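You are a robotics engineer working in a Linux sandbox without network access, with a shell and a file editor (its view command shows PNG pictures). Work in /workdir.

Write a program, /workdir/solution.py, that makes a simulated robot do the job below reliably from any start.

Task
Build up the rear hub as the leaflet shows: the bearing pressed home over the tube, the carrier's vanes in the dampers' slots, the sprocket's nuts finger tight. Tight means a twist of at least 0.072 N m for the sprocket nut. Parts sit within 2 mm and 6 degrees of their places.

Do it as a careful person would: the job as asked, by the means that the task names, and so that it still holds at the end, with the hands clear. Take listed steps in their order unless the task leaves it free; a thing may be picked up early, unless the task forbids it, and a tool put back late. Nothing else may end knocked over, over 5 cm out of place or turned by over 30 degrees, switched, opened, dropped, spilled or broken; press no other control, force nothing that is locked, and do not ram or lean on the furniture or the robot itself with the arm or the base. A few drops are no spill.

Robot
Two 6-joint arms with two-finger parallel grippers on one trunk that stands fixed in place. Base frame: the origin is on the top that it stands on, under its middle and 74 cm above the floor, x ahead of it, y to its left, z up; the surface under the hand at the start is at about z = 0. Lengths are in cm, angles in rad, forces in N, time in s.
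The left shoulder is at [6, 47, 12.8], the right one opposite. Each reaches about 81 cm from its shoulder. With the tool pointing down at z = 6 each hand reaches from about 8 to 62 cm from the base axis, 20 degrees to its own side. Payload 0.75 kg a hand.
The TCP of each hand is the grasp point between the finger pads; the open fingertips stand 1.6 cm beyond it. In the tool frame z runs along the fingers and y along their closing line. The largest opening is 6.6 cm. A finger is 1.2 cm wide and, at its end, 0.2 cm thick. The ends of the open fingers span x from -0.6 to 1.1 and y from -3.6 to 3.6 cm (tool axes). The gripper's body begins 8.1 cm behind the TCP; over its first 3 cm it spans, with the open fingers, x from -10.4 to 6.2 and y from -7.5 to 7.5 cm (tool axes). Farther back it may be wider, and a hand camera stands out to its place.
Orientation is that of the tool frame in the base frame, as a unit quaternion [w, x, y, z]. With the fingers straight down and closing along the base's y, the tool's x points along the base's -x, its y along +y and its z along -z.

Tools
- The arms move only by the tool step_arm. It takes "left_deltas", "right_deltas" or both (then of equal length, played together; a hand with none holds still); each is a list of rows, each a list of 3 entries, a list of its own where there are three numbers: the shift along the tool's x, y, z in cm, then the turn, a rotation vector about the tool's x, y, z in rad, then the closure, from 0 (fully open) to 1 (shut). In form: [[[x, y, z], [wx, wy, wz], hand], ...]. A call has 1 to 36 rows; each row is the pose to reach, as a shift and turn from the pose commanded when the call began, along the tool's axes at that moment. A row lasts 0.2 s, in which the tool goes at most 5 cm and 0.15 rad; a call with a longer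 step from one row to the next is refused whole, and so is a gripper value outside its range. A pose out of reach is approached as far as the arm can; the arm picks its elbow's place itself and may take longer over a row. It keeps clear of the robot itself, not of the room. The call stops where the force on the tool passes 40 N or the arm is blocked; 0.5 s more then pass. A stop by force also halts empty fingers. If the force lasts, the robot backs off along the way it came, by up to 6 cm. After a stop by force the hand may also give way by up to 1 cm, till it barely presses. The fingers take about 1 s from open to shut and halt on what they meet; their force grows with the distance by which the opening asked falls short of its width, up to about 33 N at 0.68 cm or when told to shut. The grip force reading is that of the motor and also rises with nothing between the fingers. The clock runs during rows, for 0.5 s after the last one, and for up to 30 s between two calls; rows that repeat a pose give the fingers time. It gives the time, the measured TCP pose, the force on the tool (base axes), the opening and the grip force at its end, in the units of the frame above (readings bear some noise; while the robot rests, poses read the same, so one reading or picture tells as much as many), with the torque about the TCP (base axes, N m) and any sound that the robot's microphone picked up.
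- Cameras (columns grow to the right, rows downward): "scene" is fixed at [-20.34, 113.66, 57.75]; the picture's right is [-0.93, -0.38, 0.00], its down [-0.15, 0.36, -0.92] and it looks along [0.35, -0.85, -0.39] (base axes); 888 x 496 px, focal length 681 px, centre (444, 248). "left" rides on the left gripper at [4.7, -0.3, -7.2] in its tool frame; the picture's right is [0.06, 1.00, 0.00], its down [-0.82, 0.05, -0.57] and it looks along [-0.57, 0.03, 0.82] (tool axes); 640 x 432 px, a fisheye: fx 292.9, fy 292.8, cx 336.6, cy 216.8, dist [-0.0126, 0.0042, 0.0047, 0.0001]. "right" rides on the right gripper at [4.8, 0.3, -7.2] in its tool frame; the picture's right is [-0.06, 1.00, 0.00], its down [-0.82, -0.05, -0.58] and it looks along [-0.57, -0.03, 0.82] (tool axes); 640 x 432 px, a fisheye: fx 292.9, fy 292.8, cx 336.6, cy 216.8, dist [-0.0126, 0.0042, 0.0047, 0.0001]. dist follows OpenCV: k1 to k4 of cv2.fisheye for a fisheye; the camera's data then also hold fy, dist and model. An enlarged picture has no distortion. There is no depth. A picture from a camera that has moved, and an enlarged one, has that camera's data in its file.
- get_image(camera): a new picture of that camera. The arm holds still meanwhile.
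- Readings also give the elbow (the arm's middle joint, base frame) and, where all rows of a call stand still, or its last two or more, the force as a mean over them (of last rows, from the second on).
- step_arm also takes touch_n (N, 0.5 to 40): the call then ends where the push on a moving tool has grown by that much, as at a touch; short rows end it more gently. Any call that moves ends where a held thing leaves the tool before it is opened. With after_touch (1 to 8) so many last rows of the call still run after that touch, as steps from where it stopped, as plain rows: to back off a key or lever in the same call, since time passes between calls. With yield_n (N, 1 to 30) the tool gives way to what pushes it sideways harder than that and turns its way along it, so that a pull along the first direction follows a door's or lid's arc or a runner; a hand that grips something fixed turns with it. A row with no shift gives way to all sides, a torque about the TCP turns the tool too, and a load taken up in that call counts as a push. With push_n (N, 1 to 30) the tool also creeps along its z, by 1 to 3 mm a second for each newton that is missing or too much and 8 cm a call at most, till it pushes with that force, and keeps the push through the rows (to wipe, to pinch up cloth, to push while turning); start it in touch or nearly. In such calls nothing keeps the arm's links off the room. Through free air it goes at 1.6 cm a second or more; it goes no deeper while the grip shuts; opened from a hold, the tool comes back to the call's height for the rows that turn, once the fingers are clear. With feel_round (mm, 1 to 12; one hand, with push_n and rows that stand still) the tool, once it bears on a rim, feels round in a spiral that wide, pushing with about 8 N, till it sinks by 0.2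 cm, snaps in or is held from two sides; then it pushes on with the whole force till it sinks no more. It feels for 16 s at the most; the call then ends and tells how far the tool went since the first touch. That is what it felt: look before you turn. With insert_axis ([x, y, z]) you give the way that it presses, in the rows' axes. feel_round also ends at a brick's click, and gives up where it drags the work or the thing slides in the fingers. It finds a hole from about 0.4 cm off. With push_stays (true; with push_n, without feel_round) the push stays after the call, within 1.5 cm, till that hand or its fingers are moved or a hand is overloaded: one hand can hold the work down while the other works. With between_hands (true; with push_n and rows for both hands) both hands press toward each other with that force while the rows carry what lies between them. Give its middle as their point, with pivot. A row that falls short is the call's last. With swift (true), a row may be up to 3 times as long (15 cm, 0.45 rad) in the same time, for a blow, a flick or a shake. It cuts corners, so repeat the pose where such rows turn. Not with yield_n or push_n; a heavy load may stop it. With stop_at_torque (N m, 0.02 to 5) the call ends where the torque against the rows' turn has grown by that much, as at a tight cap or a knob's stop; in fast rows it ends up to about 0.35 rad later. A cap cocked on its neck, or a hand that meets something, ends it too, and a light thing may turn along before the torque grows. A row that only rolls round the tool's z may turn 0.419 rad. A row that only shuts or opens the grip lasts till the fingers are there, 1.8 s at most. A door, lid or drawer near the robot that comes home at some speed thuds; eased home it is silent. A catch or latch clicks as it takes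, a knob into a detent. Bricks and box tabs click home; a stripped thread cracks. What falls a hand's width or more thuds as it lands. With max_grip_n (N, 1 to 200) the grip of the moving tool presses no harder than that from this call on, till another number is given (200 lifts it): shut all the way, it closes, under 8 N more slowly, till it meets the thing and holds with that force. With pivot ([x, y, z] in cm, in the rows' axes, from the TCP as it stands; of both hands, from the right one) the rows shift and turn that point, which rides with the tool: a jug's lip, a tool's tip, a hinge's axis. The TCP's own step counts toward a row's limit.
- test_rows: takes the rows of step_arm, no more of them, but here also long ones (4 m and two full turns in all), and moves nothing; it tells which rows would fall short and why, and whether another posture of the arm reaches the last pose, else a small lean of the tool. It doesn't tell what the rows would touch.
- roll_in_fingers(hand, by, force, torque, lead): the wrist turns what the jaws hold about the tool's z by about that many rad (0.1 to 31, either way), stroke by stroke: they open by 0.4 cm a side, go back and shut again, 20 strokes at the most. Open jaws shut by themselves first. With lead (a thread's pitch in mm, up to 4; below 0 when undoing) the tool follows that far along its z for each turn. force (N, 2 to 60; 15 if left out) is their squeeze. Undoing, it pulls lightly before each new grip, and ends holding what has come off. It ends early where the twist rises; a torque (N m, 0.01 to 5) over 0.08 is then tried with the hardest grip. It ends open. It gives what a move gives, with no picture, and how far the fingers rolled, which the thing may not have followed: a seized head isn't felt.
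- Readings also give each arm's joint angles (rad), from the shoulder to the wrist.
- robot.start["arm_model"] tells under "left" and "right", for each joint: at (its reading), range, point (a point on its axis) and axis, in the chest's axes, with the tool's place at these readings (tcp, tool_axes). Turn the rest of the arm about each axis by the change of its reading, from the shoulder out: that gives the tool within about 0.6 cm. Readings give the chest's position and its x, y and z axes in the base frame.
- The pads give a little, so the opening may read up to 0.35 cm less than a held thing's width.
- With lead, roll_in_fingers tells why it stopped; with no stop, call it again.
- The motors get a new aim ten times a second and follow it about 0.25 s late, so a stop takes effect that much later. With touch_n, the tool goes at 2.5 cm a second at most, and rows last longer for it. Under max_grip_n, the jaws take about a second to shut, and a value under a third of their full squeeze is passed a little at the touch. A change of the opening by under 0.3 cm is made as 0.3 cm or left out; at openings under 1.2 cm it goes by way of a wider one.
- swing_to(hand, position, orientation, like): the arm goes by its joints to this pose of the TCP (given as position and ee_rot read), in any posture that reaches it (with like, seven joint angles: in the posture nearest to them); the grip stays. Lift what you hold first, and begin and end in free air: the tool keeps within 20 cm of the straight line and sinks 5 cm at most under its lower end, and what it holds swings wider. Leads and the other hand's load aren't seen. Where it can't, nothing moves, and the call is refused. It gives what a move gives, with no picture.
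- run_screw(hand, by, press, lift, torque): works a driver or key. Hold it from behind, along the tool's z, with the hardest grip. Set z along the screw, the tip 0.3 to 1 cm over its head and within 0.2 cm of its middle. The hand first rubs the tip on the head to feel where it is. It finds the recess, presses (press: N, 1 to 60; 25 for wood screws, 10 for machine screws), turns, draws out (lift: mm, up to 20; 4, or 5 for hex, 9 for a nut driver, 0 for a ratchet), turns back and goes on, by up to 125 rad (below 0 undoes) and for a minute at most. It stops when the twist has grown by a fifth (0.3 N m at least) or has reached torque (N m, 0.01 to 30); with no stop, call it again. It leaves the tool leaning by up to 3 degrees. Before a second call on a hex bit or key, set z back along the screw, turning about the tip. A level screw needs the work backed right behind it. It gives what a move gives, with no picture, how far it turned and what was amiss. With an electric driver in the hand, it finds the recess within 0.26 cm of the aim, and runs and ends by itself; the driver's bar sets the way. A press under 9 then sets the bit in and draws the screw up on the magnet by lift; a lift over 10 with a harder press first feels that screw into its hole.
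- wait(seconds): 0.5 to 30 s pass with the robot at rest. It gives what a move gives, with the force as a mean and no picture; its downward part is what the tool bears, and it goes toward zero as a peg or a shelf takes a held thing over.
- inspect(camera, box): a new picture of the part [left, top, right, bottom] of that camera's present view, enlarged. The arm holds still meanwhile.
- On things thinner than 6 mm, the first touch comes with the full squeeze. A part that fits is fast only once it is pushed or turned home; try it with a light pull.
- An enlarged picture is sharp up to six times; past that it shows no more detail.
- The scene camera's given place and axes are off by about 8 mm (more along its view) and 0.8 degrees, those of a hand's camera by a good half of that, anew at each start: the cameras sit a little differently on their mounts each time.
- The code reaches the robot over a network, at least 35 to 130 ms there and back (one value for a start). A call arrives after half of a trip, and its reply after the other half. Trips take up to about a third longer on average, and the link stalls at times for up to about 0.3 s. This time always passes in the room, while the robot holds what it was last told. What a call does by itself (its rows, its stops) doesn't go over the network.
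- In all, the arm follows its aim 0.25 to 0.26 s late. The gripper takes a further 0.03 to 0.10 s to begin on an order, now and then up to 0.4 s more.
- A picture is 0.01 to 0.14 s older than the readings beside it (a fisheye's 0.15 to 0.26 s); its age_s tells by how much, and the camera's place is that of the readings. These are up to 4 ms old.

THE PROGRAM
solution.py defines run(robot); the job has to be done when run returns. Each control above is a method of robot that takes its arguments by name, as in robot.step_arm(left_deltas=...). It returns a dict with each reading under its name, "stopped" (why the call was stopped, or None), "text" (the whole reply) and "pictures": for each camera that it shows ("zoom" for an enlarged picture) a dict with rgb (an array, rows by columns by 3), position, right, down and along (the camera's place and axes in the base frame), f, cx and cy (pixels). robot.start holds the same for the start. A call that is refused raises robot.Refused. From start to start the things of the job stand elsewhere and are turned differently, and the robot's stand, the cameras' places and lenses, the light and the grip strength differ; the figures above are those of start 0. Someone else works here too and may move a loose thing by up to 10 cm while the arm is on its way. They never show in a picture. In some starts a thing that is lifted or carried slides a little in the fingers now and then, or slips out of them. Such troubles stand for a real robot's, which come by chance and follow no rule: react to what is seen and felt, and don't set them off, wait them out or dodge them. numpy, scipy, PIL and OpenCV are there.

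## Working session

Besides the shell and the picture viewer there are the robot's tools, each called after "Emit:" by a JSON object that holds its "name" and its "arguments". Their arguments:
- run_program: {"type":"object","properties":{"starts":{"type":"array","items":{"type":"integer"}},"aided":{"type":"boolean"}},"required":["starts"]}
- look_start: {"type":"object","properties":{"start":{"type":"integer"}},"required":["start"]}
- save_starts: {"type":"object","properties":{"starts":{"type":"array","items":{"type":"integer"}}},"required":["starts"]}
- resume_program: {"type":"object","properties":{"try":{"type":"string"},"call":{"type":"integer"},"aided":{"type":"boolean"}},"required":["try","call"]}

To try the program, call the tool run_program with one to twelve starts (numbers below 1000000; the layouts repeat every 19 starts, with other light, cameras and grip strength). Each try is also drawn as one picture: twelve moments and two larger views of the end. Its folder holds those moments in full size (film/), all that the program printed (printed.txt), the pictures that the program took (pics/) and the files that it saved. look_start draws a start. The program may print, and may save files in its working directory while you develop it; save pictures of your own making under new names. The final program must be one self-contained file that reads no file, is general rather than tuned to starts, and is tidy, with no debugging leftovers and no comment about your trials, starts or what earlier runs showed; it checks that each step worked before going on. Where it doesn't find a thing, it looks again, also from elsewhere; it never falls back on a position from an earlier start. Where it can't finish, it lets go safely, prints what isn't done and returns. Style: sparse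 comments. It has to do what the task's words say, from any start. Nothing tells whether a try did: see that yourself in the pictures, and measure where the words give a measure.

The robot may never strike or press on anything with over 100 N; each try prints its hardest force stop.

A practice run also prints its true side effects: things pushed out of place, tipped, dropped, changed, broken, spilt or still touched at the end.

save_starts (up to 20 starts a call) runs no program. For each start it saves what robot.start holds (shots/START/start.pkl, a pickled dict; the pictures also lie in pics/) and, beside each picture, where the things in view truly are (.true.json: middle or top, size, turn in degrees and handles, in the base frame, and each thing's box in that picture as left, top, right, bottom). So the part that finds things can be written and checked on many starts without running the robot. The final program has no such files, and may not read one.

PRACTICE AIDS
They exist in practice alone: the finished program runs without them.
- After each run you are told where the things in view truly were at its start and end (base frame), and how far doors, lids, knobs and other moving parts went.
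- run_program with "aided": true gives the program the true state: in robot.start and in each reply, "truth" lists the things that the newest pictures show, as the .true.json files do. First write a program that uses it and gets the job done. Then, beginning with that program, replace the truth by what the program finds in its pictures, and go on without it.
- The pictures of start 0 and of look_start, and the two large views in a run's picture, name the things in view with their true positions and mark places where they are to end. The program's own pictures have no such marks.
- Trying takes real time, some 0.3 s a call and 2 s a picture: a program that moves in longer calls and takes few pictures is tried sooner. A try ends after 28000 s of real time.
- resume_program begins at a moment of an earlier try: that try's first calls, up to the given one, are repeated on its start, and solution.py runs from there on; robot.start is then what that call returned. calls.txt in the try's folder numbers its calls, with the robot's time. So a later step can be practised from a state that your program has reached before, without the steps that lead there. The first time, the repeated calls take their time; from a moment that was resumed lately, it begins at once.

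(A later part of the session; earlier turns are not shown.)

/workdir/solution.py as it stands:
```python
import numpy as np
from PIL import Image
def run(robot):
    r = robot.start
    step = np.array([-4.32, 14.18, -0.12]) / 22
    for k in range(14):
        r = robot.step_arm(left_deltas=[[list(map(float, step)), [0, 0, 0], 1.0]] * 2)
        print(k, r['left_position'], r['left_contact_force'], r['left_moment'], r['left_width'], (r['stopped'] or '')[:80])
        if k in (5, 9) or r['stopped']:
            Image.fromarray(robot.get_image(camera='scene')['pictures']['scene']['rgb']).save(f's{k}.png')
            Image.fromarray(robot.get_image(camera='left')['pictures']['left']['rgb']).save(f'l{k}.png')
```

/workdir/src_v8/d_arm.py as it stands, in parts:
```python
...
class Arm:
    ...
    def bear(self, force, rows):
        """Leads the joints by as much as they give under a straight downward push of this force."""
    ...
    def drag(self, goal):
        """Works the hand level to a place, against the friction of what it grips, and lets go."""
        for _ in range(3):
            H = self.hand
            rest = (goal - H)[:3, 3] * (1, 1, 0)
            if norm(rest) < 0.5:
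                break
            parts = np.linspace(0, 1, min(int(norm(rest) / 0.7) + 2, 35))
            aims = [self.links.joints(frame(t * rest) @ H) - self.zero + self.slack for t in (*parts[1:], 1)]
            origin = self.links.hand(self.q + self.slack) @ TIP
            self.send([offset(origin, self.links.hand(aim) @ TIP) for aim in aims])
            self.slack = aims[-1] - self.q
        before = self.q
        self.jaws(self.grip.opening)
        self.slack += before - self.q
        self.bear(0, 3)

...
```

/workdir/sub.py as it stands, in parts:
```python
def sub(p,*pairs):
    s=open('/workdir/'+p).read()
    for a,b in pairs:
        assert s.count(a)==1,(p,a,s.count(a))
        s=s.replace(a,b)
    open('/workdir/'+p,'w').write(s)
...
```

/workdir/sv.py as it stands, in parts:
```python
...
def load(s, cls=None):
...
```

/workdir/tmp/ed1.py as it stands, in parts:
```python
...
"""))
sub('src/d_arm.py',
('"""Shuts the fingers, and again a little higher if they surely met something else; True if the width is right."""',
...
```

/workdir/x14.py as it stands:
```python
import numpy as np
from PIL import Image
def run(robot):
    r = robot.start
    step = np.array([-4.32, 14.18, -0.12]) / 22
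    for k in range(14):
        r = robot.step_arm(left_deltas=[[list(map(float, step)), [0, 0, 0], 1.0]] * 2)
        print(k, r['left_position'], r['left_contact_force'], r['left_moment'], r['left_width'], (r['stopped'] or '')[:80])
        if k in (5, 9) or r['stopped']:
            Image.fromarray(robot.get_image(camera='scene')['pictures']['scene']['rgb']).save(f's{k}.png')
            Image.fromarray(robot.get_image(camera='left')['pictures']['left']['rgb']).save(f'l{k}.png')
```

Emit:
{"name": "resume_program", "arguments": {"try": "041_start276", "call": 122, "aided": true}}

```text
start 276: the program ran to its end; ended at 245 s after 18 calls; force stops 0; side effects: hub shell is still touched; picture: runs/044_start276/film.png
truly, at the start (base frame, cm): rear wheel hub middle [13.7, 13.1, 3.5], turned 103.0 degrees; distance tube middle [34.7, -44.5, 2.4], turned 24.0 degrees; rubber damper middle [20.7, -5.0, 1.2], turned 152.0 degrees; rubber damper middle [8.9, -8.2, 1.2], turned -148.0 degrees; rubber damper middle [50.5, -38.1, 1.2], turned -7.0 degrees; rubber damper middle [20.6, -25.7, 1.2], turned -124.0 degrees; sprocket carrier middle [39.3, -23.9, 2.3], turned 5.0 degrees; rear sprocket middle [39.5, 16.0, 2.5], turned -90.0 degrees; wheel bearing middle [36.8, -36.1, 0.6], turned 48.0 degrees; sprocket nut middle [29.1, 22.2, 0.5], turned 35.0 degrees; sprocket nut middle [45.3, 0.3, 0.5], turned 111.0 degrees; sprocket nut middle [32.7, 1.6, 0.5], turned -99.0 degrees; sprocket nut middle [22.9, 25.4, 0.5], turned 100.0 degrees; leaflet middle [65.4, -15.5, 13.3], turned -90.0 degrees
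truly, at the end (base frame, cm): rear wheel hub middle [17.3, 5.3, 3.5], turned 104.0 degrees; distance tube middle [34.7, -44.5, 2.4], turned 24.0 degrees; rubber damper middle [27.7, -18.0, 1.2], turned 110.0 degrees; rubber damper middle [8.9, -8.2, 1.2], turned -148.0 degrees; rubber damper middle [50.5, -38.1, 1.2], turned -7.0 degrees; rubber damper middle [20.6, -25.7, 1.2], turned -124.0 degrees; sprocket carrier middle [39.3, -23.9, 2.3], turned 5.0 degrees; rear sprocket middle [39.5, 16.0, 2.5], turned -90.0 degrees; wheel bearing middle [36.8, -36.1, 0.6], turned 48.0 degrees; sprocket nut middle [29.1, 22.2, 0.5], turned 35.0 degrees; sprocket nut middle [45.3, 0.3, 0.5], turned 111.0 degrees; sprocket nut middle [33.5, 28.0, 0.5], turned -52.0 degrees; sprocket nut middle [22.9, 25.4, 0.5], turned 100.0 degrees
0 [14.0, 13.09, 7.48] [-4.3, 11.1, 9.0] [-0.42, -0.54, 0.11] 4.77 
1 [14.15, 12.47, 7.51] [-4.9, 10.7, 7.4] [-0.39, -0.5, 0.14] 4.77 
2 [14.39, 11.88, 7.49] [-5.3, 12.1, 10.5] [-0.33, -0.47, 0.13] 4.77 
3 [14.65, 11.35, 7.51] [-4.8, 11.4, 6.5] [-0.44, -0.51, 0.13] 4.77 
4 [14.88, 10.75, 7.48] [-5.1, 9.7, 5.6] [-0.43, -0.49, 0.12] 4.77 
5 [15.17, 10.1, 7.49] [-4.6, 10.9, 7.9] [-0.22, -0.26, 0.07] 4.77 
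6 [15.47, 9.45, 7.48] [-3.5, 10.4, 5.5] [-0.48, -0.43, 0.1] 4.77 
7 [15.74, 8.87, 7.48] [-3.6, 10.3, 7.3] [-0.27, -0.31, 0.04] 4.77 
8 [15.98, 8.23, 7.49] [-4.7, 10.7, 5.7] [-0.25, -0.39, 0.06] 4.77 
9 [16.27, 7.67, 7.48] [-5.4, 9.4, 4.8] [-0.32, -0.36, 0.09] 4.77 
10 [16.59, 7.02, 7.47] [-4.5, 10.3, 6.3] [-0.32, -0.35, 0.11] 4.77 
11 [16.85, 6.44, 7.47] [-4.2, 10.9, 7.1] [-0.27, -0.29, 0.05] 4.77 
12 [17.13, 5.81, 7.49] [-4.9, 10.0, 5.2] [-0.39, -0.36, 0.07] 4.77 
13 [17.42, 5.31, 7.49] [-4.8, 10.2, 5.0] [-0.38, -0.37, 0.09] 4.77
```

```bash
cd /workdir && python3 - <<'EOF'
import pickle,numpy as np
L=pickle.load(open('runs/041_start276/log.pkl','rb'))
rows=L[123][1]['left_deltas']
for r in rows[:10]: print(np.round(r[0],3),np.round(r[1],4),r[2])
print(L[123][2].get('text'))
open('tmp/rows.txt','w').write(repr(rows))
open('x14.py','w').write('''
import numpy as np
ROWS=%r
def run(robot):
    rows=[[[r[0][0],r[0][1],r[0][2]-LIFT],r[1],r[2]] for r in ROWS]
    r = robot.step_arm(left_deltas=rows[:N])
    print(r['left_position'], r['left_contact_force'], r['left_moment'], r['left_width'], (r['stopped'] or '')[:80])
'''%rows)
EOF
(cat x14.py; echo "LIFT=0.25; N=23") > solution.py
```

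```text
[-0.197  0.643 -0.006] [ 0.0001 -0.     -0.0001] 1.0
[-0.393  1.285 -0.011] [ 0.0003 -0.0001 -0.0002] 1.0
[-0.59   1.928 -0.017] [ 0.0004 -0.0001 -0.0004] 1.0
[-0.787  2.572 -0.022] [ 0.0005 -0.0001 -0.0005] 1.0
[-0.983  3.215 -0.028] [ 0.0006 -0.0001 -0.0007] 1.0
[-1.18   3.859 -0.033] [ 0.0007 -0.0002 -0.0008] 1.0
[-1.376  4.503 -0.039] [ 0.0008 -0.0002 -0.001 ] 1.0
[-1.573  5.147 -0.044] [ 0.0009 -0.0002 -0.0012] 1.0
[-1.769  5.791 -0.049] [ 0.001  -0.0002 -0.0014] 1.0
[-1.965  6.435 -0.055] [ 0.001  -0.0002 -0.0016] 1.0
clock: 232.7
left_position: [14.82, 10.42, 7.5]
left_ee_rot: [-0.011, 0.925, 0.379, 0.007]
left_contact_force: [2.4, -3.8, 2.9]
left_moment: [0.16, 0.12, -0.04]
left_width: 4.77
left_grasp_force: 33.3
left_joint angles: [1.339, 0.187, 0.0, 1.859, -0.01, 1.121, -1.019]
left_elbow: [8.63, 35.88, 41.19]
right_position: [27.96, -47.38, 26.2]
right_ee_rot: [-0.003, 0.006, 1.0, -0.009]
right_contact_force: [0.2, -0.3, -0.5]
right_moment: [0.01, 0.0, 0.06]
right_width: 3.78
right_grasp_force: 0.1
right_joint angles: [0.0, -0.449, 0.0, 1.894, -0.017, 1.705, 0.007]
right_elbow: [-1.68, -46.99, 42.4]
left joints allow a turn about the tool's z of: [1.92, -4.014]
chest position: [-0.01, 0.01, 12.79]
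chest axes: [[1.0, 0.0, 0.0], [0.0, 1.0, 0.0], [0.0, 0.0, 1.0]]
stops so far: 1, the hardest at 40 N
stopped in row 8 (left hand): the force on the tool passed its limit at 40 N (the readings are from after the stop); the commanded pose is now the measured one
```

Emit:
{"name": "resume_program", "arguments": {"try": "041_start276", "call": 122, "aided": true}}

```text
start 276: the program ran to its end; ended at 236 s after 1 calls; force stops 0; side effects: hub shell is still touched; picture: runs/045_start276/film.png
truly, at the start (base frame, cm): rear wheel hub middle [13.7, 13.1, 3.5], turned 103.0 degrees; distance tube middle [34.7, -44.5, 2.4], turned 24.0 degrees; rubber damper middle [20.7, -5.0, 1.2], turned 152.0 degrees; rubber damper middle [8.9, -8.2, 1.2], turned -148.0 degrees; rubber damper middle [50.5, -38.1, 1.2], turned -7.0 degrees; rubber damper middle [20.6, -25.7, 1.2], turned -124.0 degrees; sprocket carrier middle [39.3, -23.9, 2.3], turned 5.0 degrees; rear sprocket middle [39.5, 16.0, 2.5], turned -90.0 degrees; wheel bearing middle [36.8, -36.1, 0.6], turned 48.0 degrees; sprocket nut middle [29.1, 22.2, 0.5], turned 35.0 degrees; sprocket nut middle [45.3, 0.3, 0.5], turned 111.0 degrees; sprocket nut middle [32.7, 1.6, 0.5], turned -99.0 degrees; sprocket nut middle [22.9, 25.4, 0.5], turned 100.0 degrees; leaflet middle [65.4, -15.5, 13.3], turned -90.0 degrees
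truly, at the end (base frame, cm): rear wheel hub middle [20.1, 0.3, 3.5], turned 103.0 degrees; distance tube middle [34.7, -44.5, 2.4], turned 24.0 degrees; rubber damper middle [27.7, -18.0, 1.2], turned 110.0 degrees; rubber damper middle [8.9, -8.2, 1.2], turned -148.0 degrees; rubber damper middle [50.5, -38.1, 1.2], turned -7.0 degrees; rubber damper middle [20.6, -25.7, 1.2], turned -124.0 degrees; sprocket carrier middle [39.3, -23.9, 2.3], turned 5.0 degrees; rear sprocket middle [39.5, 16.0, 2.5], turned -90.0 degrees; wheel bearing middle [36.8, -36.1, 0.6], turned 48.0 degrees; sprocket nut middle [29.1, 22.2, 0.5], turned 35.0 degrees; sprocket nut middle [45.3, 0.3, 0.5], turned 111.0 degrees; sprocket nut middle [22.9, 25.4, 0.5], turned 100.0 degrees
[20.24, 0.38, 7.47] [-4.7, 9.1, 0.6] [-0.47, -0.47, 0.12] 4.77
```

```bash
cd /workdir && (cat x14.py; echo "LIFT=0.0; N=23") > solution.py
```

```text
(no output)
```

Emit:
{"name": "resume_program", "arguments": {"try": "041_start276", "call": 122, "aided": true}}

```text
start 276: the program ran to its end; ended at 233 s after 1 calls; force stops 1, the hardest at 40 N; side effects: hub shell is still touched; picture: runs/046_start276/film.png
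truly, at the start (base frame, cm): rear wheel hub middle [13.7, 13.1, 3.5], turned 103.0 degrees; distance tube middle [34.7, -44.5, 2.4], turned 24.0 degrees; rubber damper middle [20.7, -5.0, 1.2], turned 152.0 degrees; rubber damper middle [8.9, -8.2, 1.2], turned -148.0 degrees; rubber damper middle [50.5, -38.1, 1.2], turned -7.0 degrees; rubber damper middle [20.6, -25.7, 1.2], turned -124.0 degrees; sprocket carrier middle [39.3, -23.9, 2.3], turned 5.0 degrees; rear sprocket middle [39.5, 16.0, 2.5], turned -90.0 degrees; wheel bearing middle [36.8, -36.1, 0.6], turned 48.0 degrees; sprocket nut middle [29.1, 22.2, 0.5], turned 35.0 degrees; sprocket nut middle [45.3, 0.3, 0.5], turned 111.0 degrees; sprocket nut middle [32.7, 1.6, 0.5], turned -99.0 degrees; sprocket nut middle [22.9, 25.4, 0.5], turned 100.0 degrees; leaflet middle [65.4, -15.5, 13.3], turned -90.0 degrees
truly, at the end (base frame, cm): rear wheel hub middle [14.7, 10.4, 3.5], turned 105.0 degrees; distance tube middle [34.7, -44.5, 2.4], turned 24.0 degrees; rubber damper middle [27.7, -18.0, 1.2], turned 110.0 degrees; rubber damper middle [8.9, -8.2, 1.2], turned -148.0 degrees; rubber damper middle [50.5, -38.1, 1.2], turned -7.0 degrees; rubber damper middle [20.6, -25.7, 1.2], turned -124.0 degrees; sprocket carrier middle [39.3, -23.9, 2.3], turned 5.0 degrees; rear sprocket middle [39.5, 16.0, 2.5], turned -90.0 degrees; wheel bearing middle [36.8, -36.1, 0.6], turned 48.0 degrees; sprocket nut middle [29.1, 22.2, 0.5], turned 35.0 degrees; sprocket nut middle [45.3, 0.3, 0.5], turned 111.0 degrees; sprocket nut middle [33.5, 28.0, 0.5], turned -52.0 degrees; sprocket nut middle [22.9, 25.4, 0.5], turned 100.0 degrees
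[14.83, 10.45, 7.5] [1.0, -4.4, 2.4] [0.16, 0.09, -0.02] 4.77 stopped in row 8 (left hand): the force on the tool passed its limit at 40 N (th
```

```bash
cd /workdir && cat > tmp/ed3.py <<'EOF'
from sub import *
sub('src/d_arm.py',
("""against the friction of what it grips, and lets go.\"\"\"
""", """against the friction of what it grips, and lets go.\"\"\"
        self.bear(0, 1)
"""))
EOF
PYTHONPATH=. python3 tmp/ed3.py && ./mk.sh devrobot.py xdev.py; awk '$1>=70 && $1<=104' runs/042_start301/trace.txt | cut -c1-170; python3 lg.py runs/042_start301 80 86 | cut -c1-250
```

```text
  70    match l sprocket 0.84 n408 [0.19 -0.06 0.04 deg | -0.00 -0.04 -0.05] true d(-0.6 0.5) z[2.2, 2.8] yaw 1 tilt 0
  72    match l sprocket 0.82 n410 [0.03 0.29 0.17 deg | -0.09 -0.05 -0.03] true d(-0.6 0.6) z[2.2, 2.8] yaw 1 tilt 0
  72    stock 18 missing []
  72    found hub(32,10) car(43,-9) spr(40,30) tub(46,17) bea(15,-8) dam(59,-27) nut(21,12) dam(31,-39) nut(46,46) dam(35,-28) nut(22,31) dam(29,-13) nut(10,29) sta(40,30
  72 STEP 1 insert ['tube'] t 0
  72    lane (array([32.026, 10.138]), array([24., -1.])) []
  72  GRASP hub left (32.03 10.14 0.00 | -2.1 tilt 0.0) span 45 cost 0.0 q5 0.1 w 4.70/6.4 tilt 0
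  74    match l hub 0.71 n458 [-0.14 0.11 0.17 deg | 0.07 -0.11 0.03] true d(-0.4 0.5) z[0.0, 7.1] yaw 1 tilt 0
  80    lower left -0.11 push 0.2
  81    grasped w 4.79 push 4.8 [0.00 0.00 -0.00 deg | -0.08 -0.05 0.13]
  81    drag [-0.00 0.00 0.00 deg | 6.10 -12.30 -0.03]
  82 !! HITCH stopped in row 19 (left hand): the held thing left the tool; the commanded pose is now the measured one
  84    lane (array([27.276,  0.844]), array([24., -1.])) []
  84  GRASP hub left (27.28 0.84 0.00 | -0.5 tilt 0.0) span 51 cost 0.0 q5 -0.1 w 4.70/6.4 tilt 0
  86    match l hub 0.10 n447 [0.04 0.05 0.98 deg | -1.60 1.73 -0.11] true d(-0.3 1.3) z[0.0, 7.1] yaw -15 tilt 0
  86 !! HITCH the hub is not where it was
  86  LOOK FOR hub
  88    stock 1 missing []
  88    lane (array([25.532,  3.602]), array([24., -1.])) []
  88  GRASP hub left (25.53 3.60 0.00 | -15.7 tilt 0.0) span 48 cost 0.0 q5 -0.3 w 4.70/6.4 tilt 0
  90    match l hub 0.71 n457 [-0.18 0.09 -0.02 deg | 0.04 -0.10 0.01] true d(-0.2 0.4) z[0.0, 7.1] yaw 1 tilt 0
  95    lower left 0.02 push 0.9
  96    grasped w 4.79 push 6.5 [0.00 0.00 0.00 deg | -0.01 -0.01 0.09]
  96    drag [0.00 0.00 -0.00 deg | 2.18 -4.33 0.02]
 101    bear 0 z 5.93 [0.0, 1.3, -0.1]  
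 101    dragged [-0.98 0.11 -0.76 deg | 0.01 0.42 0.19]
 103    match l hub 0.73 n457 [-0.09 0.13 -2.21 deg | 0.43 0.59 0.07] true d(-0.2 0.3) z[0.0, 7.1] yaw 1 tilt 0
 103    lane (array([24.363, -0.869]), array([24.363, -0.869])) []
 103  GRASP tube left (46.18 16.93 0.00 | 0.0 tilt 0.0) span 50 cost 0.0 q5 0.1 w 1.55/3.4 tilt 0
80 step_arm l n2 last [-0.    0.    0.14] [-0.  0. -0.] c0.03 {} t 165.1 p [32.26, 10.81, 7.85] F [-0.3, 0.2, 0.2] M [0.08, 0.03, -0.03] w 6.55 q6 -0.187  
81 step_arm l n1 last [0. 0. 0.] [0. 0. 0.] c1.00 {} t 166.8 p [32.27, 10.82, 7.83] F [-0.2, 1.3, 4.8] M [-0.18, 0.2, -0.02] w 4.79 q6 -0.185  
82 step_arm l n21 last [ -6.77 -11.68  -0.14] [-0.01  0.   -0.  ] c1.00 {} t 171.9 p [27.57, 1.58, 7.53] F [-0.7, -0.8, -2.1] M [-0.08, -0.03, -0.01] w 0.48 q6 0.042  stopped in row 19 (left hand): the held thing left the tool;
83 step_arm l n1 last [0. 0. 0.] [0. 0. 0.] c0.78 {} t 172.9 p [27.58, 1.62, 7.54] F [-0.6, 1.9, 0.1] M [-0.08, -0.02, -0.02] w 1.47 q6 0.04  
84 step_arm l n3 last [-0.03  0.08 -3.83] [ 0.   -0.02  0.  ] c0.78 {} t 174.1 p [27.61, 1.59, 10.19] F [0.0, -0.6, -2.2] M [-0.1, -0.02, 0.0] w 1.47 q6 0.038  
85 step_arm l n4 last [ 0.26  0.37 -4.99] [ 0.03  0.   -0.01] c0.03 {} t 175.8 p [27.71, 1.81, 15.15] F [-0.1, -0.3, -1.7] M [-0.09, -0.05, 0.01] w 6.38 q6 0.031  
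86 inspect l  {'camera': 'left', 'box': [175, 0, 491, 315]} t None p None F None M None w None q6 0  
```

Emit:
{"name": "run_program", "arguments": {"starts": [409,404,400,405,412,413,414,415,416,417,418,419], "aided": true}}

```text
start 409: the program ran to its end; ended at 1124 s after 671 calls; force stops 0; side effects: none; picture: runs/047_start409/film.png
truly, at the start (base frame, cm): rear wheel hub middle [13.7, 13.1, 3.5], turned 103.0 degrees; distance tube middle [34.7, -44.5, 2.4], turned 24.0 degrees; rubber damper middle [20.7, -5.0, 1.2], turned 152.0 degrees; rubber damper middle [8.9, -8.2, 1.2], turned -148.0 degrees; rubber damper middle [50.5, -38.1, 1.2], turned -7.0 degrees; rubber damper middle [20.6, -25.7, 1.2], turned -124.0 degrees; sprocket carrier middle [39.3, -23.9, 2.3], turned 5.0 degrees; rear sprocket middle [39.5, 16.0, 2.5], turned -90.0 degrees; wheel bearing middle [36.8, -36.1, 0.6], turned 48.0 degrees; sprocket nut middle [29.1, 22.2, 0.5], turned 35.0 degrees; sprocket nut middle [45.3, 0.3, 0.5], turned 111.0 degrees; sprocket nut middle [32.7, 1.6, 0.5], turned -99.0 degrees; sprocket nut middle [22.9, 25.4, 0.5], turned 100.0 degrees; leaflet middle [65.4, -15.5, 13.3], turned -90.0 degrees
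truly, at the end (base frame, cm): rear wheel hub middle [20.4, 0.0, 3.5], turned 105.0 degrees; rubber damper middle [19.5, 3.7, 5.8], turned 105.0 degrees; rubber damper middle [16.7, -1.1, 5.8], turned -165.0 degrees; rubber damper middle [24.2, 0.9, 5.8], turned 15.0 degrees; rubber damper middle [21.5, -3.8, 5.8], turned -75.0 degrees; sprocket carrier middle [20.4, -0.1, 7.7], turned 15.0 degrees; rear sprocket middle [20.4, -0.1, 8.0], turned -165.0 degrees; wheel bearing middle [20.4, 0.0, 6.5], turned 107.0 degrees; sprocket nut middle [16.5, 2.1, 8.8], turned 8.0 degrees; sprocket nut middle [24.3, -2.4, 8.8], turned 67.0 degrees; sprocket nut middle [22.7, 3.8, 8.8], turned -111.0 degrees; sprocket nut middle [18.2, -4.0, 8.8], turned 69.0 degrees
damper 1: the damper needs another grip
calls 671 hitches 1

start 404: the program ran to its end; ended at 1313 s after 802 calls; force stops 0; side effects: none; picture: runs/047_start404/film.png
truly, at the start (base frame, cm): rear wheel hub middle [42.1, 8.0, 3.5], turned -161.0 degrees; distance tube middle [21.5, -24.0, 2.4], turned 156.0 degrees; rubber damper middle [16.3, 2.7, 1.2], turned -168.0 degrees; rubber damper middle [37.4, -42.3, 1.2], turned -5.0 degrees; rubber damper middle [47.2, -35.5, 1.2], turned -52.0 degrees; rubber damper middle [49.2, -15.6, 1.2], turned -177.0 degrees; sprocket carrier middle [34.2, -12.4, 2.3], turned -57.0 degrees; rear sprocket middle [39.5, 26.0, 2.5], turned -90.0 degrees; wheel bearing middle [27.4, 16.5, 0.6], turned 37.0 degrees; sprocket nut middle [19.4, -13.0, 0.5], turned 132.0 degrees; sprocket nut middle [26.5, 6.7, 0.5], turned 64.0 degrees; sprocket nut middle [29.2, 39.2, 0.5], turned -6.0 degrees; leaflet middle [66.1, 8.1, 13.3], turned -91.0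 degrees
truly, at the end (base frame, cm): rear wheel hub middle [25.0, -1.2, 3.5], turned -144.0 degrees; rubber damper middle [22.0, -3.5, 5.8], turned -143.0 degrees; rubber damper middle [27.3, -4.2, 5.8], turned -53.0 degrees; rubber damper middle [28.2, 1.2, 5.8], turned 37.0 degrees; sprocket carrier middle [25.1, -1.2, 7.7], turned -53.0 degrees; rear sprocket middle [25.0, -1.2, 8.0], turned -144.0 degrees; wheel bearing middle [25.0, -1.2, 6.5], turned 1.0 degrees; sprocket nut middle [24.4, -5.7, 8.8], turned 150.0 degrees; sprocket nut middle [29.5, -1.8, 8.8], turned -61.0 degrees; sprocket nut middle [20.6, -0.6, 8.8], turned 45.0 degrees; sprocket nut middle [25.7, 3.2, 8.8], turned -46.0 degrees
tube: stopped in row 6 (left hand): the held thing left the tool; the commanded pose is now the measured one
tube: the hub is not where it was
calls 802 hitches 2

start 400: the program ran to its end; ended at 1223 s after 721 calls; force stops 0; side effects: none; picture: runs/047_start400/film.png
truly, at the start (base frame, cm): rear wheel hub middle [29.2, 9.0, 3.5], turned -88.0 degrees; distance tube middle [15.8, 1.5, 2.4], turned -160.0 degrees; rubber damper middle [10.2, -20.0, 1.2], turned -155.0 degrees; rubber damper middle [7.1, -9.9, 1.2], turned 23.0 degrees; rubber damper middle [42.2, -19.3, 1.2], turned -36.0 degrees; rubber damper middle [35.6, -28.7, 1.2], turned -87.0 degrees; sprocket carrier middle [27.7, -12.7, 2.3], turned -77.0 degrees; rear sprocket middle [29.5, 26.0, 2.5], turned -90.0 degrees; wheel bearing middle [19.6, -34.3, 0.6], turned -117.0 degrees; sprocket nut middle [8.4, 32.2, 0.5], turned -35.0 degrees; sprocket nut middle [7.0, 5.1, 0.5], turned 94.0 degrees; sprocket nut middle [10.9, 8.5, 0.5], turned 78.0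 degrees; sprocket nut middle [19.9, 36.7, 0.5], turned -11.0 degrees
truly, at the end (base frame, cm): rear wheel hub middle [19.9, 0.6, 3.5], turned -101.0 degrees; distance tube middle [19.8, 0.7, 3.4], turned -175.0 degrees; rubber damper middle [20.6, 4.4, 5.8], turned 79.0 degrees; sprocket carrier middle [19.9, 0.6, 7.7], turned -101.0 degrees; rear sprocket middle [19.8, 0.6, 8.0], turned 169.0 degrees; sprocket nut middle [23.6, 3.1, 8.8], turned -49.0 degrees; sprocket nut middle [16.1, -1.9, 8.8], turned 160.0 degrees; sprocket nut middle [17.3, 4.3, 8.8], turned 72.0 degrees; sprocket nut middle [22.4, -3.1, 8.8], turned -49.0 degrees
tube: the tube does not go in
bearing: the bearing is not in its seat
nut 3: the nut is not where it was
calls 721 hitches 3

start 405: the program ran to its end; ended at 1381 s after 825 calls; force stops 0; side effects: none; picture: runs/047_start405/film.png
truly, at the start (base frame, cm): rear wheel hub middle [27.5, 6.0, 3.5], turned -80.0 degrees; distance tube middle [20.5, -8.3, 2.4], turned 4.0 degrees; rubber damper middle [28.7, -28.6, 1.2], turned 147.0 degrees; rubber damper middle [13.2, -29.7, 1.2], turned 88.0 degrees; rubber damper middle [48.9, -26.6, 1.2], turned -113.0 degrees; rubber damper middle [7.7, -12.3, 1.2], turned -134.0 degrees; sprocket carrier middle [39.5, -11.8, 2.3], turned -77.0 degrees; rear sprocket middle [34.5, 26.0, 2.5], turned -90.0 degrees; wheel bearing middle [43.5, -34.9, 0.6], turned 125.0 degrees; sprocket nut middle [20.1, 33.7, 0.5], turned 14.0 degrees; sprocket nut middle [36.4, 18.5, 0.5], turned -49.0 degrees; sprocket nut middle [11.3, -3.9, 0.5], turned 103.0 degrees; sprocket nut middle [10.6, 20.2, 0.5], turned 57.0 degrees; leaflet middle [59.6, 13.6, 13.3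], turned -93.0 degrees
truly, at the end (base frame, cm): rear wheel hub middle [24.4, -0.9, 3.5], turned -81.0 degrees; distance tube middle [24.4, -0.9, 3.4], turned 35.0 degrees; rubber damper middle [20.5, -1.4, 5.8], turned -171.0 degrees; rubber damper middle [25.0, -4.7, 5.8], turned -81.0 degrees; rubber damper middle [23.7, 2.9, 5.8], turned 100.0 degrees; sprocket carrier middle [24.3, -0.8, 7.7], turned -81.0 degrees; rear sprocket middle [24.3, -0.8, 8.0], turned -172.0 degrees; wheel bearing middle [24.4, -0.9, 6.5], turned -178.0 degrees; sprocket nut middle [27.0, 2.9, 8.8], turned 31.0 degrees; sprocket nut middle [28.0, -3.4, 8.8], turned -30.0 degrees; sprocket nut middle [21.7, -4.4, 8.8], turned 152.0 degrees; sprocket nut middle [20.7, 1.9, 8.8], turned 5.0 degrees
tube: the fingers have not got the hub
tube: the hub is not where it was
calls 825 hitches 2

start 412: the program ran to its end; ended at 1251 s after 730 calls; force stops 0; side effects: none; picture: runs/047_start412/film.png
truly, at the start (base frame, cm): rear wheel hub middle [19.3, -0.2, 3.5], turned 176.0 degrees; distance tube middle [5.5, -7.6, 2.4], turned 60.0 degrees; rubber damper middle [47.4, -37.0, 1.2], turned -77.0 degrees; rubber damper middle [35.0, -36.6, 1.2], turned -162.0 degrees; rubber damper middle [41.1, -18.0, 1.2], turned 111.0 degrees; rubber damper middle [23.7, -30.5, 1.2], turned -132.0 degrees; sprocket carrier middle [44.3, -2.8, 2.3], turned -151.0 degrees; rear sprocket middle [39.5, 26.0, 2.5], turned -90.0 degrees; wheel bearing middle [21.9, -13.5, 0.6], turned -117.0 degrees; sprocket nut middle [23.4, 25.9, 0.5], turned 176.0 degrees; sprocket nut middle [42.7, 40.9, 0.5], turned 16.0 degrees; sprocket nut middle [27.1, 26.6, 0.5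], turned 117.0 degrees; sprocket nut middle [26.1, 32.8, 0.5], turned 144.0 degrees; leaflet middle [67.2, 6.6, 13.3], turned -90.0 degrees
truly, at the end (base frame, cm): rear wheel hub middle [19.2, -0.6, 3.5], turned 176.0 degrees; rubber damper middle [23.1, -0.9, 5.8], turned -4.0 degrees; rubber damper middle [19.5, 3.3, 5.8], turned 85.0 degrees; rubber damper middle [15.3, -0.3, 5.8], turned 176.0 degrees; rubber damper middle [18.9, -4.4, 5.8], turned -95.0 degrees; sprocket carrier middle [19.1, -0.6, 7.7], turned -94.0 degrees; rear sprocket middle [19.1, -0.6, 8.0], turned 176.0 degrees; wheel bearing middle [19.2, -0.6, 6.5], turned -124.0 degrees; sprocket nut middle [16.2, 2.8, 8.8], turned 80.0 degrees; sprocket nut middle [22.5, 2.3, 8.8], turned -40.0 degrees; sprocket nut middle [22.1, -4.0, 8.8], turned -54.0 degrees; sprocket nut middle [15.7, -3.6, 8.8], turned 77.0 degrees
tube: the tube does not go in
damper 4: the damper slipped out of the fingers
nut 2: the nut slipped out of the fingers
nut 2: the nut slipped out of the fingers
calls 730 hitches 4

start 413: the program ran to its end; ended at 1103 s after 649 calls; force stops 0; side effects: none; picture: runs/047_start413/film.png
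truly, at the start (base frame, cm): rear wheel hub middle [25.8, -7.9, 3.5], turned 112.0 degrees; distance tube middle [16.9, -21.1, 2.4], turned 180.0 degrees; rubber damper middle [24.0, -38.6, 1.2], turned -100.0 degrees; rubber damper middle [36.2, -39.9, 1.2], turned -42.0 degrees; rubber damper middle [20.6, -47.1, 1.2], turned 106.0 degrees; rubber damper middle [37.6, -59.9, 1.2], turned -14.0 degrees; sprocket carrier middle [34.2, -25.8, 2.3], turned 178.0 degrees; rear sprocket middle [34.5, 11.0, 2.5], turned -90.0 degrees; wheel bearing middle [5.5, -26.6, 0.6], turned -72.0 degrees; sprocket nut middle [22.8, 16.6, 0.5], turned 21.0 degrees; sprocket nut middle [18.8, 25.5, 0.5], turned -95.0 degrees; sprocket nut middle [39.4, -13.5, 0.5], turned 166.0 degrees; sprocket nut middle [40.2, -3.0, 0.5], turned -93.0 degrees; leaflet middle [54.4, -6.5, 13.3], turned -90.0 degrees
truly, at the end (base frame, cm): rear wheel hub middle [23.4, -2.0, 3.5], turned 112.0 degrees; distance tube middle [23.4, -2.0, 3.4], turned 174.0 degrees; rubber damper middle [24.9, -5.4, 5.8], turned -68.0 degrees; rubber damper middle [27.1, -0.5, 5.8], turned 22.0 degrees; rubber damper middle [19.9, -3.5, 5.8], turned -158.0 degrees; rubber damper middle [22.0, 1.6, 5.8], turned 112.0 degrees; sprocket carrier middle [23.5, -2.0, 7.7], turned -158.0 degrees; rear sprocket middle [23.5, -2.0, 8.0], turned -68.0 degrees; sprocket nut middle [19.3, -0.3, 8.8], turned 15.0 degrees; sprocket nut middle [25.2, 2.1, 8.8], turned -105.0 degrees; sprocket nut middle [21.7, -6.2, 8.8], turned 164.0 degrees; sprocket nut middle [27.6, -3.8, 8.8], turned 134.0 degrees
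calls 649 hitches 0

start 414: the program ran to its end; ended at 1251 s after 712 calls; force stops 0; side effects: none; picture: runs/047_start414/film.png
truly, at the start (base frame, cm): rear wheel hub middle [34.0, 0.1, 3.5], turned 91.0 degrees; distance tube middle [26.3, 10.5, 2.4], turned -97.0 degrees; rubber damper middle [40.8, -31.4, 1.2], turned 115.0 degrees; rubber damper middle [17.9, -31.9, 1.2], turned 69.0 degrees; rubber damper middle [11.7, -13.9, 1.2], turned 96.0 degrees; rubber damper middle [38.1, -41.0, 1.2], turned -53.0 degrees; sprocket carrier middle [40.0, -18.4, 2.3], turned 83.0 degrees; rear sprocket middle [39.5, 21.0, 2.5], turned -90.0 degrees; wheel bearing middle [48.4, -5.9, 0.6], turned 140.0 degrees; sprocket nut middle [23.1, 27.8, 0.5], turned -106.0 degrees; sprocket nut middle [18.3, 9.3, 0.5], turned 147.0 degrees; sprocket nut middle [22.7, -0.6, 0.5], turned -95.0 degrees; sprocket nut middle [47.1, 1.9, 0.5], turned 151.0 degrees; leaflet middle [67.4, 5.9, 13.3], turned -91.0 degrees
truly, at the end (base frame, cm): rear wheel hub middle [27.5, 0.1, 3.5], turned 89.0 degrees; distance tube middle [27.4, 0.1, 3.4], turned -105.0 degrees; rubber damper middle [23.6, 0.1, 5.8], turned 180.0 degrees; rubber damper middle [27.5, 4.0, 5.8], turned 90.0 degrees; rubber damper middle [31.3, 0.1, 5.8], turned 0.0 degrees; sprocket carrier middle [27.4, 0.2, 7.7], turned 90.0 degrees; rear sprocket middle [27.5, 0.1, 8.0], turned 179.0 degrees; sprocket nut middle [24.2, 3.4, 8.8], turned -97.0 degrees; sprocket nut middle [30.6, -3.1, 8.8], turned 142.0 degrees; sprocket nut middle [30.6, 3.3, 8.8], turned -158.0 degrees; sprocket nut middle [24.2, -3.0, 8.8], turned 104.0 degrees
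bearing: the bearing is not in its seat
nut 2: the nut slipped out of the fingers
calls 712 hitches 2

start 415: the program ran to its end; ended at 1103 s after 649 calls; force stops 0; side effects: none; picture: runs/047_start415/film.png
truly, at the start (base frame, cm): rear wheel hub middle [31.7, 10.5, 3.5], turned -91.0 degrees; distance tube middle [46.1, 17.4, 2.4], turned -43.0 degrees; rubber damper middle [31.4, -38.8, 1.2], turned -91.0 degrees; rubber damper middle [29.3, -13.2, 1.2], turned -50.0 degrees; rubber damper middle [35.7, -27.5, 1.2], turned -150.0 degrees; rubber damper middle [59.6, -26.0, 1.2], turned -37.0 degrees; sprocket carrier middle [43.0, -8.2, 2.3], turned -88.0 degrees; rear sprocket middle [39.5, 31.0, 2.5], turned -90.0 degrees; wheel bearing middle [14.7, -8.4, 0.6], turned 29.0 degrees; sprocket nut middle [20.7, 12.4, 0.5], turned -149.0 degrees; sprocket nut middle [21.0, 31.5, 0.5], turned 105.0 degrees; sprocket nut middle [44.9, 46.3, 0.5], turned -72.0 degrees; sprocket nut middle [9.1, 29.2, 0.5], turned -98.0 degrees; leaflet middle [64.6, 9.3, 13.3], turned -94.0 degrees
truly, at the end (base frame, cm): rear wheel hub middle [22.6, -0.4, 3.5], turned -106.0 degrees; distance tube middle [22.6, -0.5, 3.4], turned -82.0 degrees; rubber damper middle [26.4, -1.5, 5.8], turned -16.0 degrees; rubber damper middle [21.5, -4.1, 5.8], turned -106.0 degrees; rubber damper middle [18.9, 0.6, 5.8], turned 165.0 degrees; rubber damper middle [23.7, 3.3, 5.8], turned 74.0 degrees; sprocket carrier middle [22.6, -0.4, 7.7], turned -105.0 degrees; rear sprocket middle [22.6, -0.4, 8.0], turned 164.0 degrees; wheel bearing middle [22.6, -0.4, 6.5], turned 58.0 degrees; sprocket nut middle [24.8, -4.4, 8.8], turned -171.0 degrees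; sprocket nut middle [18.7, -2.7, 8.8], turned 8.0 degrees; sprocket nut middle [26.5, 1.8, 8.8], turned -173.0 degrees; sprocket nut middle [20.4, 3.5, 8.8], turned -114.0 degrees
calls 649 hitches 0

start 416: the program ran to its end; ended at 1224 s after 731 calls; force stops 0; side effects: none; picture: runs/047_start416/film.png
truly, at the start (base frame, cm): rear wheel hub middle [27.1, 7.1, 3.5], turned -6.0 degrees; distance tube middle [17.5, 18.7, 2.4], turned -109.0 degrees; rubber damper middle [52.3, -38.6, 1.2], turned 159.0 degrees; rubber damper middle [25.2, -34.0, 1.2], turned -123.0 degrees; rubber damper middle [35.9, -32.9, 1.2], turned 10.0 degrees; rubber damper middle [21.9, -23.5, 1.2], turned 176.0 degrees; sprocket carrier middle [40.9, -18.3, 2.3], turned -95.0 degrees; rear sprocket middle [39.5, 26.0, 2.5], turned -90.0 degrees; wheel bearing middle [22.8, -8.9, 0.6], turned -60.0 degrees; sprocket nut middle [21.4, 37.6, 0.5], turned 116.0 degrees; sprocket nut middle [14.9, 7.0, 0.5], turned 78.0 degrees; sprocket nut middle [52.7, 23.5, 0.5], turned 93.0 degrees; sprocket nut middle [25.8, 23.1, 0.5], turned 143.0 degrees; leaflet middle [61.7, -1.6, 13.3], turned -87.0 degrees
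truly, at the end (base frame, cm): rear wheel hub middle [23.6, -2.4, 3.5], turned -19.0 degrees; distance tube middle [23.6, -2.3, 3.4], turned -120.0 degrees; rubber damper middle [22.4, -6.0, 5.8], turned -109.0 degrees; rubber damper middle [24.8, 1.2, 5.8], turned 71.0 degrees; rubber damper middle [27.3, -3.5, 5.8], turned -18.0 degrees; rubber damper middle [20.0, -1.1, 5.8], turned 162.0 degrees; sprocket carrier middle [23.7, -2.2, 7.7], turned -108.0 degrees; rear sprocket middle [23.7, -2.3, 8.0], turned 161.0 degrees; wheel bearing middle [23.6, -2.4, 6.5], turned -58.0 degrees; sprocket nut middle [21.7, 1.8, 8.8], turned 66.0 degrees; sprocket nut middle [19.7, -4.3, 8.8], turned 65.0 degrees; sprocket nut middle [25.7, -6.3, 8.8], turned 93.0 degrees; sprocket nut middle [27.8, -0.2, 8.8], turned 110.0 degrees
damper 2: the damper slipped out of the fingers
calls 731 hitches 1

start 417: the program ran to its end; ended at 1169 s after 716 calls; force stops 0; side effects: none; picture: runs/047_start417/film.png
truly, at the start (base frame, cm): rear wheel hub middle [40.1, -2.6, 3.5], turned -9.0 degrees; distance tube middle [33.2, -47.1, 2.4], turned -108.0 degrees; rubber damper middle [14.5, -12.7, 1.2], turned 136.0 degrees; rubber damper middle [24.7, -25.1, 1.2], turned -34.0 degrees; rubber damper middle [41.4, -37.0, 1.2], turned 85.0 degrees; rubber damper middle [24.8, -36.9, 1.2], turned 158.0 degrees; sprocket carrier middle [41.9, -20.2, 2.3], turned -6.0 degrees; rear sprocket middle [39.5, 16.0, 2.5], turned -90.0 degrees; wheel bearing middle [42.6, -53.1, 0.6], turned 18.0 degrees; sprocket nut middle [22.5, -3.5, 0.5], turned -87.0 degrees; sprocket nut middle [23.6, 4.1, 0.5], turned -121.0 degrees; sprocket nut middle [9.1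, 10.2, 0.5], turned 53.0 degrees; sprocket nut middle [26.9, -2.7, 0.5], turned 166.0 degrees; leaflet middle [65.8, -7.4, 13.3], turned -86.0 degrees
truly, at the end (base frame, cm): rear wheel hub middle [23.9, -1.0, 3.5], turned -11.0 degrees; distance tube middle [23.9, -0.9, 3.4], turned -30.0 degrees; rubber damper middle [23.2, -4.7, 5.8], turned -101.0 degrees; rubber damper middle [27.7, -1.6, 5.8], turned -11.0 degrees; rubber damper middle [24.6, 2.8, 5.8], turned 79.0 degrees; rubber damper middle [20.1, -0.2, 5.8], turned 169.0 degrees; sprocket carrier middle [23.9, -1.0, 7.7], turned -11.0 degrees; rear sprocket middle [23.9, -1.0, 8.0], turned -101.0 degrees; wheel bearing middle [23.9, -1.0, 6.5], turned 94.0 degrees; sprocket nut middle [26.4, -4.7, 8.8], turned -81.0 degrees; sprocket nut middle [20.1, -3.5, 8.8], turned -138.0 degrees; sprocket nut middle [27.6, 1.6, 8.8], turned 13.0 degrees; sprocket nut middle [21.3, 2.8, 8.8], turned 165.0 degrees
nut 4: stopped in row 3 (right hand): the held thing left the tool; the commanded pose is now the measured one
calls 716 hitches 1

start 418: the program ran to its end; ended at 1288 s after 753 calls; force stops 0; side effects: none; picture: runs/047_start418/film.png
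truly, at the start (base frame, cm): rear wheel hub middle [18.5, 12.8, 3.5], turned -74.0 degrees; distance tube middle [13.0, -8.7, 2.4], turned -28.0 degrees; rubber damper middle [33.8, 3.6, 1.2], turned 88.0 degrees; rubber damper middle [43.1, -25.4, 1.2], turned -170.0 degrees; rubber damper middle [20.3, -9.3, 1.2], turned -175.0 degrees; rubber damper middle [19.3, -19.1, 1.2], turned 21.0 degrees; sprocket carrier middle [34.4, -8.1, 2.3], turned 16.0 degrees; rear sprocket middle [34.5, 31.0, 2.5], turned -90.0 degrees; wheel bearing middle [12.2, -0.6, 0.6], turned 30.0 degrees; sprocket nut middle [40.8, 13.2, 0.5], turned -57.0 degrees; sprocket nut middle [24.0, 36.5, 0.5], turned 72.0 degrees; sprocket nut middle [26.9, 26.0, 0.5], turned 120.0 degrees; sprocket nut middle [41.7, 22.3, 0.5], turned 8.0 degrees; leaflet middle [57.9, 3.1, 13.3], turned -96.0 degrees
truly, at the end (base frame, cm): rear wheel hub middle [20.6, 0.3, 3.5], turned -89.0 degrees; distance tube middle [20.5, 0.3, 3.4], turned -43.0 degrees; rubber damper middle [20.5, 4.2, 5.8], turned 91.0 degrees; rubber damper middle [16.8, 0.2, 5.8], turned -179.0 degrees; rubber damper middle [20.7, -3.5, 5.8], turned -88.0 degrees; rubber damper middle [24.5, 0.4, 5.8], turned 1.0 degrees; sprocket carrier middle [20.6, 0.3, 7.7], turned 1.0 degrees; rear sprocket middle [20.6, 0.2, 8.0], turned -179.0 degrees; wheel bearing middle [20.6, 0.3, 6.5], turned 51.0 degrees; sprocket nut middle [23.7, 3.5, 8.8], turned -97.0 degrees; sprocket nut middle [17.5, -3.0, 8.8], turned -6.0 degrees; sprocket nut middle [23.8, -2.8, 8.8], turned -36.0 degrees; sprocket nut middle [17.3, 3.4, 8.8], turned -27.0 degrees
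bearing: the bearing is not in its seat
damper 1: the damper is not where it was
calls 753 hitches 2

start 419: the program ran to its end; ended at 1160 s after 681 calls; force stops 0; side effects: none; picture: runs/047_start419/film.png
truly, at the start (base frame, cm): rear wheel hub middle [29.2, 9.0, 3.5], turned -88.0 degrees; distance tube middle [15.8, 1.5, 2.4], turned -160.0 degrees; rubber damper middle [10.2, -20.0, 1.2], turned -155.0 degrees; rubber damper middle [7.1, -9.9, 1.2], turned 23.0 degrees; rubber damper middle [42.2, -19.3, 1.2], turned -36.0 degrees; rubber damper middle [35.6, -28.7, 1.2], turned -87.0 degrees; sprocket carrier middle [27.7, -12.7, 2.3], turned -77.0 degrees; rear sprocket middle [29.5, 26.0, 2.5], turned -90.0 degrees; wheel bearing middle [19.6, -34.3, 0.6], turned -117.0 degrees; sprocket nut middle [8.4, 32.2, 0.5], turned -35.0 degrees; sprocket nut middle [7.0, 5.1, 0.5], turned 94.0 degrees; sprocket nut middle [10.9, 8.5, 0.5], turned 78.0 degrees; sprocket nut middle [19.9, 36.7, 0.5], turned -11.0 degrees
truly, at the end (base frame, cm): rear wheel hub middle [20.0, 0.7, 3.5], turned -91.0 degrees; rubber damper middle [20.1, 4.6, 5.8], turned 89.0 degrees; sprocket carrier middle [20.0, 0.8, 7.7], turned -91.0 degrees; rear sprocket middle [20.0, 0.8, 8.0], turned 179.0 degrees; sprocket nut middle [16.8, 4.0, 8.8], turned -38.0 degrees; sprocket nut middle [16.8, -2.4, 8.8], turned 170.0 degrees; sprocket nut middle [23.1, -2.4, 8.8], turned 66.0 degrees; sprocket nut middle [23.2, 3.9, 8.8], turned -38.0 degrees
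calls 681 hitches 0
```

```bash
cd /workdir; for d in runs/047_start* runs/042_start* runs/041_start*; do echo "${d#runs/} $(grep PLAY $d/trace.txt | sed 's/.*PLAY \[[-0.]* [-0.]* //; s/ deg |//; s/ [-0.]*\]//' | awk '{printf "%.3f(%.1fdeg) ", sqrt($2*$2+$3*$3)+4.5*($1<0?-$1:$1)*0.01745, $1}')"; done; tail -22 runs/047_start416/trace.txt | cut -c1-160; python3 - <<'EOF'
import pickle
L=pickle.load(open('runs/047_start416/log.pkl','rb'))
print([k for k in L[-1][2]])
EOF
sed -n 1,50p devrobot.py
```

```text
047_start400 0.215(1.1deg) 0.052(-0.0deg) 
047_start404 0.197(1.7deg) 0.208(-0.6deg) 0.047(-0.3deg) 
047_start405 0.182(0.9deg) 0.177(-0.1deg) 0.153(0.2deg) 0.219(-1.2deg) 0.140(0.5deg) 
047_start409 0.194(0.3deg) 0.076(-0.0deg) 
047_start412 0.201(0.0deg) 0.103(0.1deg) 
047_start413 0.167(0.2deg) 0.108(0.1deg) 
047_start414 0.250(1.4deg) 0.053(-0.2deg) 
047_start415 0.199(1.0deg) 0.031(-0.1deg) 
047_start416 0.223(0.8deg) 0.133(-0.2deg) 
047_start417 0.184(0.5deg) 0.057(0.0deg) 
047_start418 0.208(0.8deg) 0.064(-0.2deg) 
047_start419 0.192(1.7deg) 0.079(-0.1deg) 
042_start301 0.153(0.1deg) 0.061(0.1deg) 
042_start302 0.172(0.5deg) 0.133(-0.3deg) 
042_start303 0.185(1.5deg) 0.096(0.3deg) 
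042_start304 0.184(1.1deg) 0.028(0.1deg) 
042_start305 0.077(0.5deg) 
042_start306 0.181(0.1deg) 0.069(-0.1deg) 
041_start263 0.157(1.2deg) 0.095(0.0deg) 
041_start264 0.164(0.5deg) 0.042(-0.2deg) 
041_start267 0.165(1.4deg) 0.012(-0.0deg) 
041_start268 0.163(1.4deg) 0.060(0.2deg) 
041_start274 0.208(1.7deg) 0.061(-0.3deg) 
041_start275 0.124(0.3deg) 
041_start276 0.212(1.5deg) 0.057(-0.4deg) 
041_start277 0.220(1.1deg) 0.078(-0.2deg) 
041_start278 0.075(0.5deg) 
041_start279 0.199(0.1deg) 0.057(0.2deg) 
041_start280 0.174(-0.4deg) 0.056(0.1deg) 
041_start286 0.156(0.3deg) 0.051(-0.1deg) 
 693    roll 5.24 q5 2.84 z 8.97 Mz 0.00 w 1.20 [0.6, 0.8, 0.5] 
 697    roll 5.24 q5 2.84 z 8.88 Mz 0.03 w 1.20 [-1.2, -0.6, 0.3] 
 701    roll 5.24 q5 2.83 z 8.75 Mz 0.01 w 1.20 [0.3, -0.7, 0.5] 
 705    roll 5.24 q5 -1.08 z 8.62 Mz -0.23 w 1.20 [0.6, 0.8, 0.2] ): the torque grew by the amount 
 706    roll 0.07 q5 -1.05 z 8.64 Mz 0.09 w 1.20 [-0.4, -0.3, 0.4] 
 707    roll 0.07 q5 -0.99 z 8.62 Mz 0.18 w 1.20 [0.9, 1.0, 1.1] 
 709 STEP 14 centre_carrier [] t 1195
 711    match r sprocket 0.78 n302 [0.15 0.48 -0.68 deg | 0.03 -0.05 -0.04] true d(-0.6 -0.5) z[7.7, 8.3] yaw 0 tilt 0
 711    match r carrier 0.47 n196 [-0.00 0.00 -0.09 deg | 0.01 -0.21 0.21] true d(-0.4 -0.3) z[5.4, 10.0] yaw 0 tilt 0
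 711    match r hub 0.54 n72 [0.00 -0.00 0.75 deg | 0.03 0.06 0.21] true d(-0.5 -0.5) z[0.0, 7.1] yaw -1 tilt 0
 711    PLAY [0.00 -0.00 0.79 deg | 0.02 0.16 0.00]
 711  GRASP carrier right (24.09 -1.96 5.19 | -19.0 tilt 0.0) span 49 cost 0.0 q5 -0.0 w 3.50/5.0 tilt 0
 713    match r sprocket 0.72 n323 [0.08 0.31 0.15 deg | -0.01 -0.09 0.04] true d(-0.6 -0.6) z[7.7, 8.3] yaw -0 tilt 0
 719    lower left 0.03 push 0.8
 720    grasped w 3.57 push 5.8 [0.00 0.00 0.00 deg | 0.01 0.00 0.05]
 721    match r sprocket 0.86 n224 [0.22 0.36 -0.06 deg | 0.08 0.10 -0.02] true d(-0.5 -0.5) z[7.7, 8.3] yaw -0 tilt 0
 722    bear -6.5 z 8.54 [-1.2, -2.3, -9.8] snap 
 730    match r sprocket 0.78 n286 [0.18 0.48 0.65 deg | -0.15 -0.27 -0.03] true d(-0.5 -0.6) z[7.7, 8.3] yaw -1 tilt 0
 730    match r carrier 0.48 n195 [-0.00 0.00 0.04 deg | 0.01 -0.23 0.22] true d(-0.5 -0.2) z[5.4, 10.0] yaw 0 tilt 0
 730    match r hub 0.59 n83 [0.00 -0.00 -0.15 deg | -0.04 -0.22 0.22] true d(-0.5 -0.5) z[0.0, 7.1] yaw -1 tilt 0
 730    PLAY [0.00 -0.00 -0.16 deg | -0.05 -0.11 0.00]
 730 STEP 15 stand_down [] t 0
['stopped', 'text', 'clock', 'left_position', 'left_ee_rot', 'left_contact_force', 'left_moment', 'left_width', 'left_grasp_force', 'left_joint angles', 'left_elbow', 'right_position', 'right_ee_rot', 'right_contact_force', 'right_moment', 'right_width', 'right_grasp_force', 'right_joint angles', 'right_elbow', "right joints allow a turn about the tool's z of", 'chest position', 'chest axes', 'truth', 'pictures']


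# ---- dev only
import pickle as _pk, time as _tm
np.set_printoptions(suppress=True, linewidth=170, precision=3)
class Rec:
    def __init__(s, robot):
        s.r = robot; s.start = robot.start; s.Refused = robot.Refused; s.truth = {}; s.n = 0; s.npic = 0
        s.log = [('start', {}, s.strip(robot.start))]; s.see(robot.start); s.last_truth = robot.start.get('truth')
    def strip(s, r):
        o = {k: v for k, v in r.items() if k != 'pictures'}
        o['pictures'] = {c: {k: v for k, v in p.items() if k != 'rgb'} for c, p in r.get('pictures', {}).items()}
        return o
    def see(s, r):
        t = r.get('truth')
        if t: s.last_truth = t
    def things(s, name):
        t = s.last_truth; t = t['things'] if isinstance(t, dict) else t
        return [x for x in t if name in x['name']]
    def __getattr__(s, name):
        def call(**kw):
            try: r = getattr(s.r, name)(**kw)
            except s.Refused as e: T_('!! HITCH refused', str(e)[:200]); raise
            s.n += 1; s.npic += len(r.get('pictures', {})); s.see(r)
            s.log.append((name, kw, s.strip(r))); return r
        return call
    def save(s): _pk.dump(s.log, open('log.pkl', 'wb'))
def true_pose(t): return upright(t['centre'][0], t['centre'][1], t['foot_top_z'][0], np.radians(t['yaw']))
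def fmt(T): return '(%.2f %.2f %.2f | %.1f tilt %.1f)' % (*T[:3, 3], np.degrees(heading(T)), np.degrees(tilt(T)))
def fd(d): return '[%.2f %.2f %.2f deg | %.2f %.2f %.2f]' % (*np.degrees(d[:3]), *d[3:])
```

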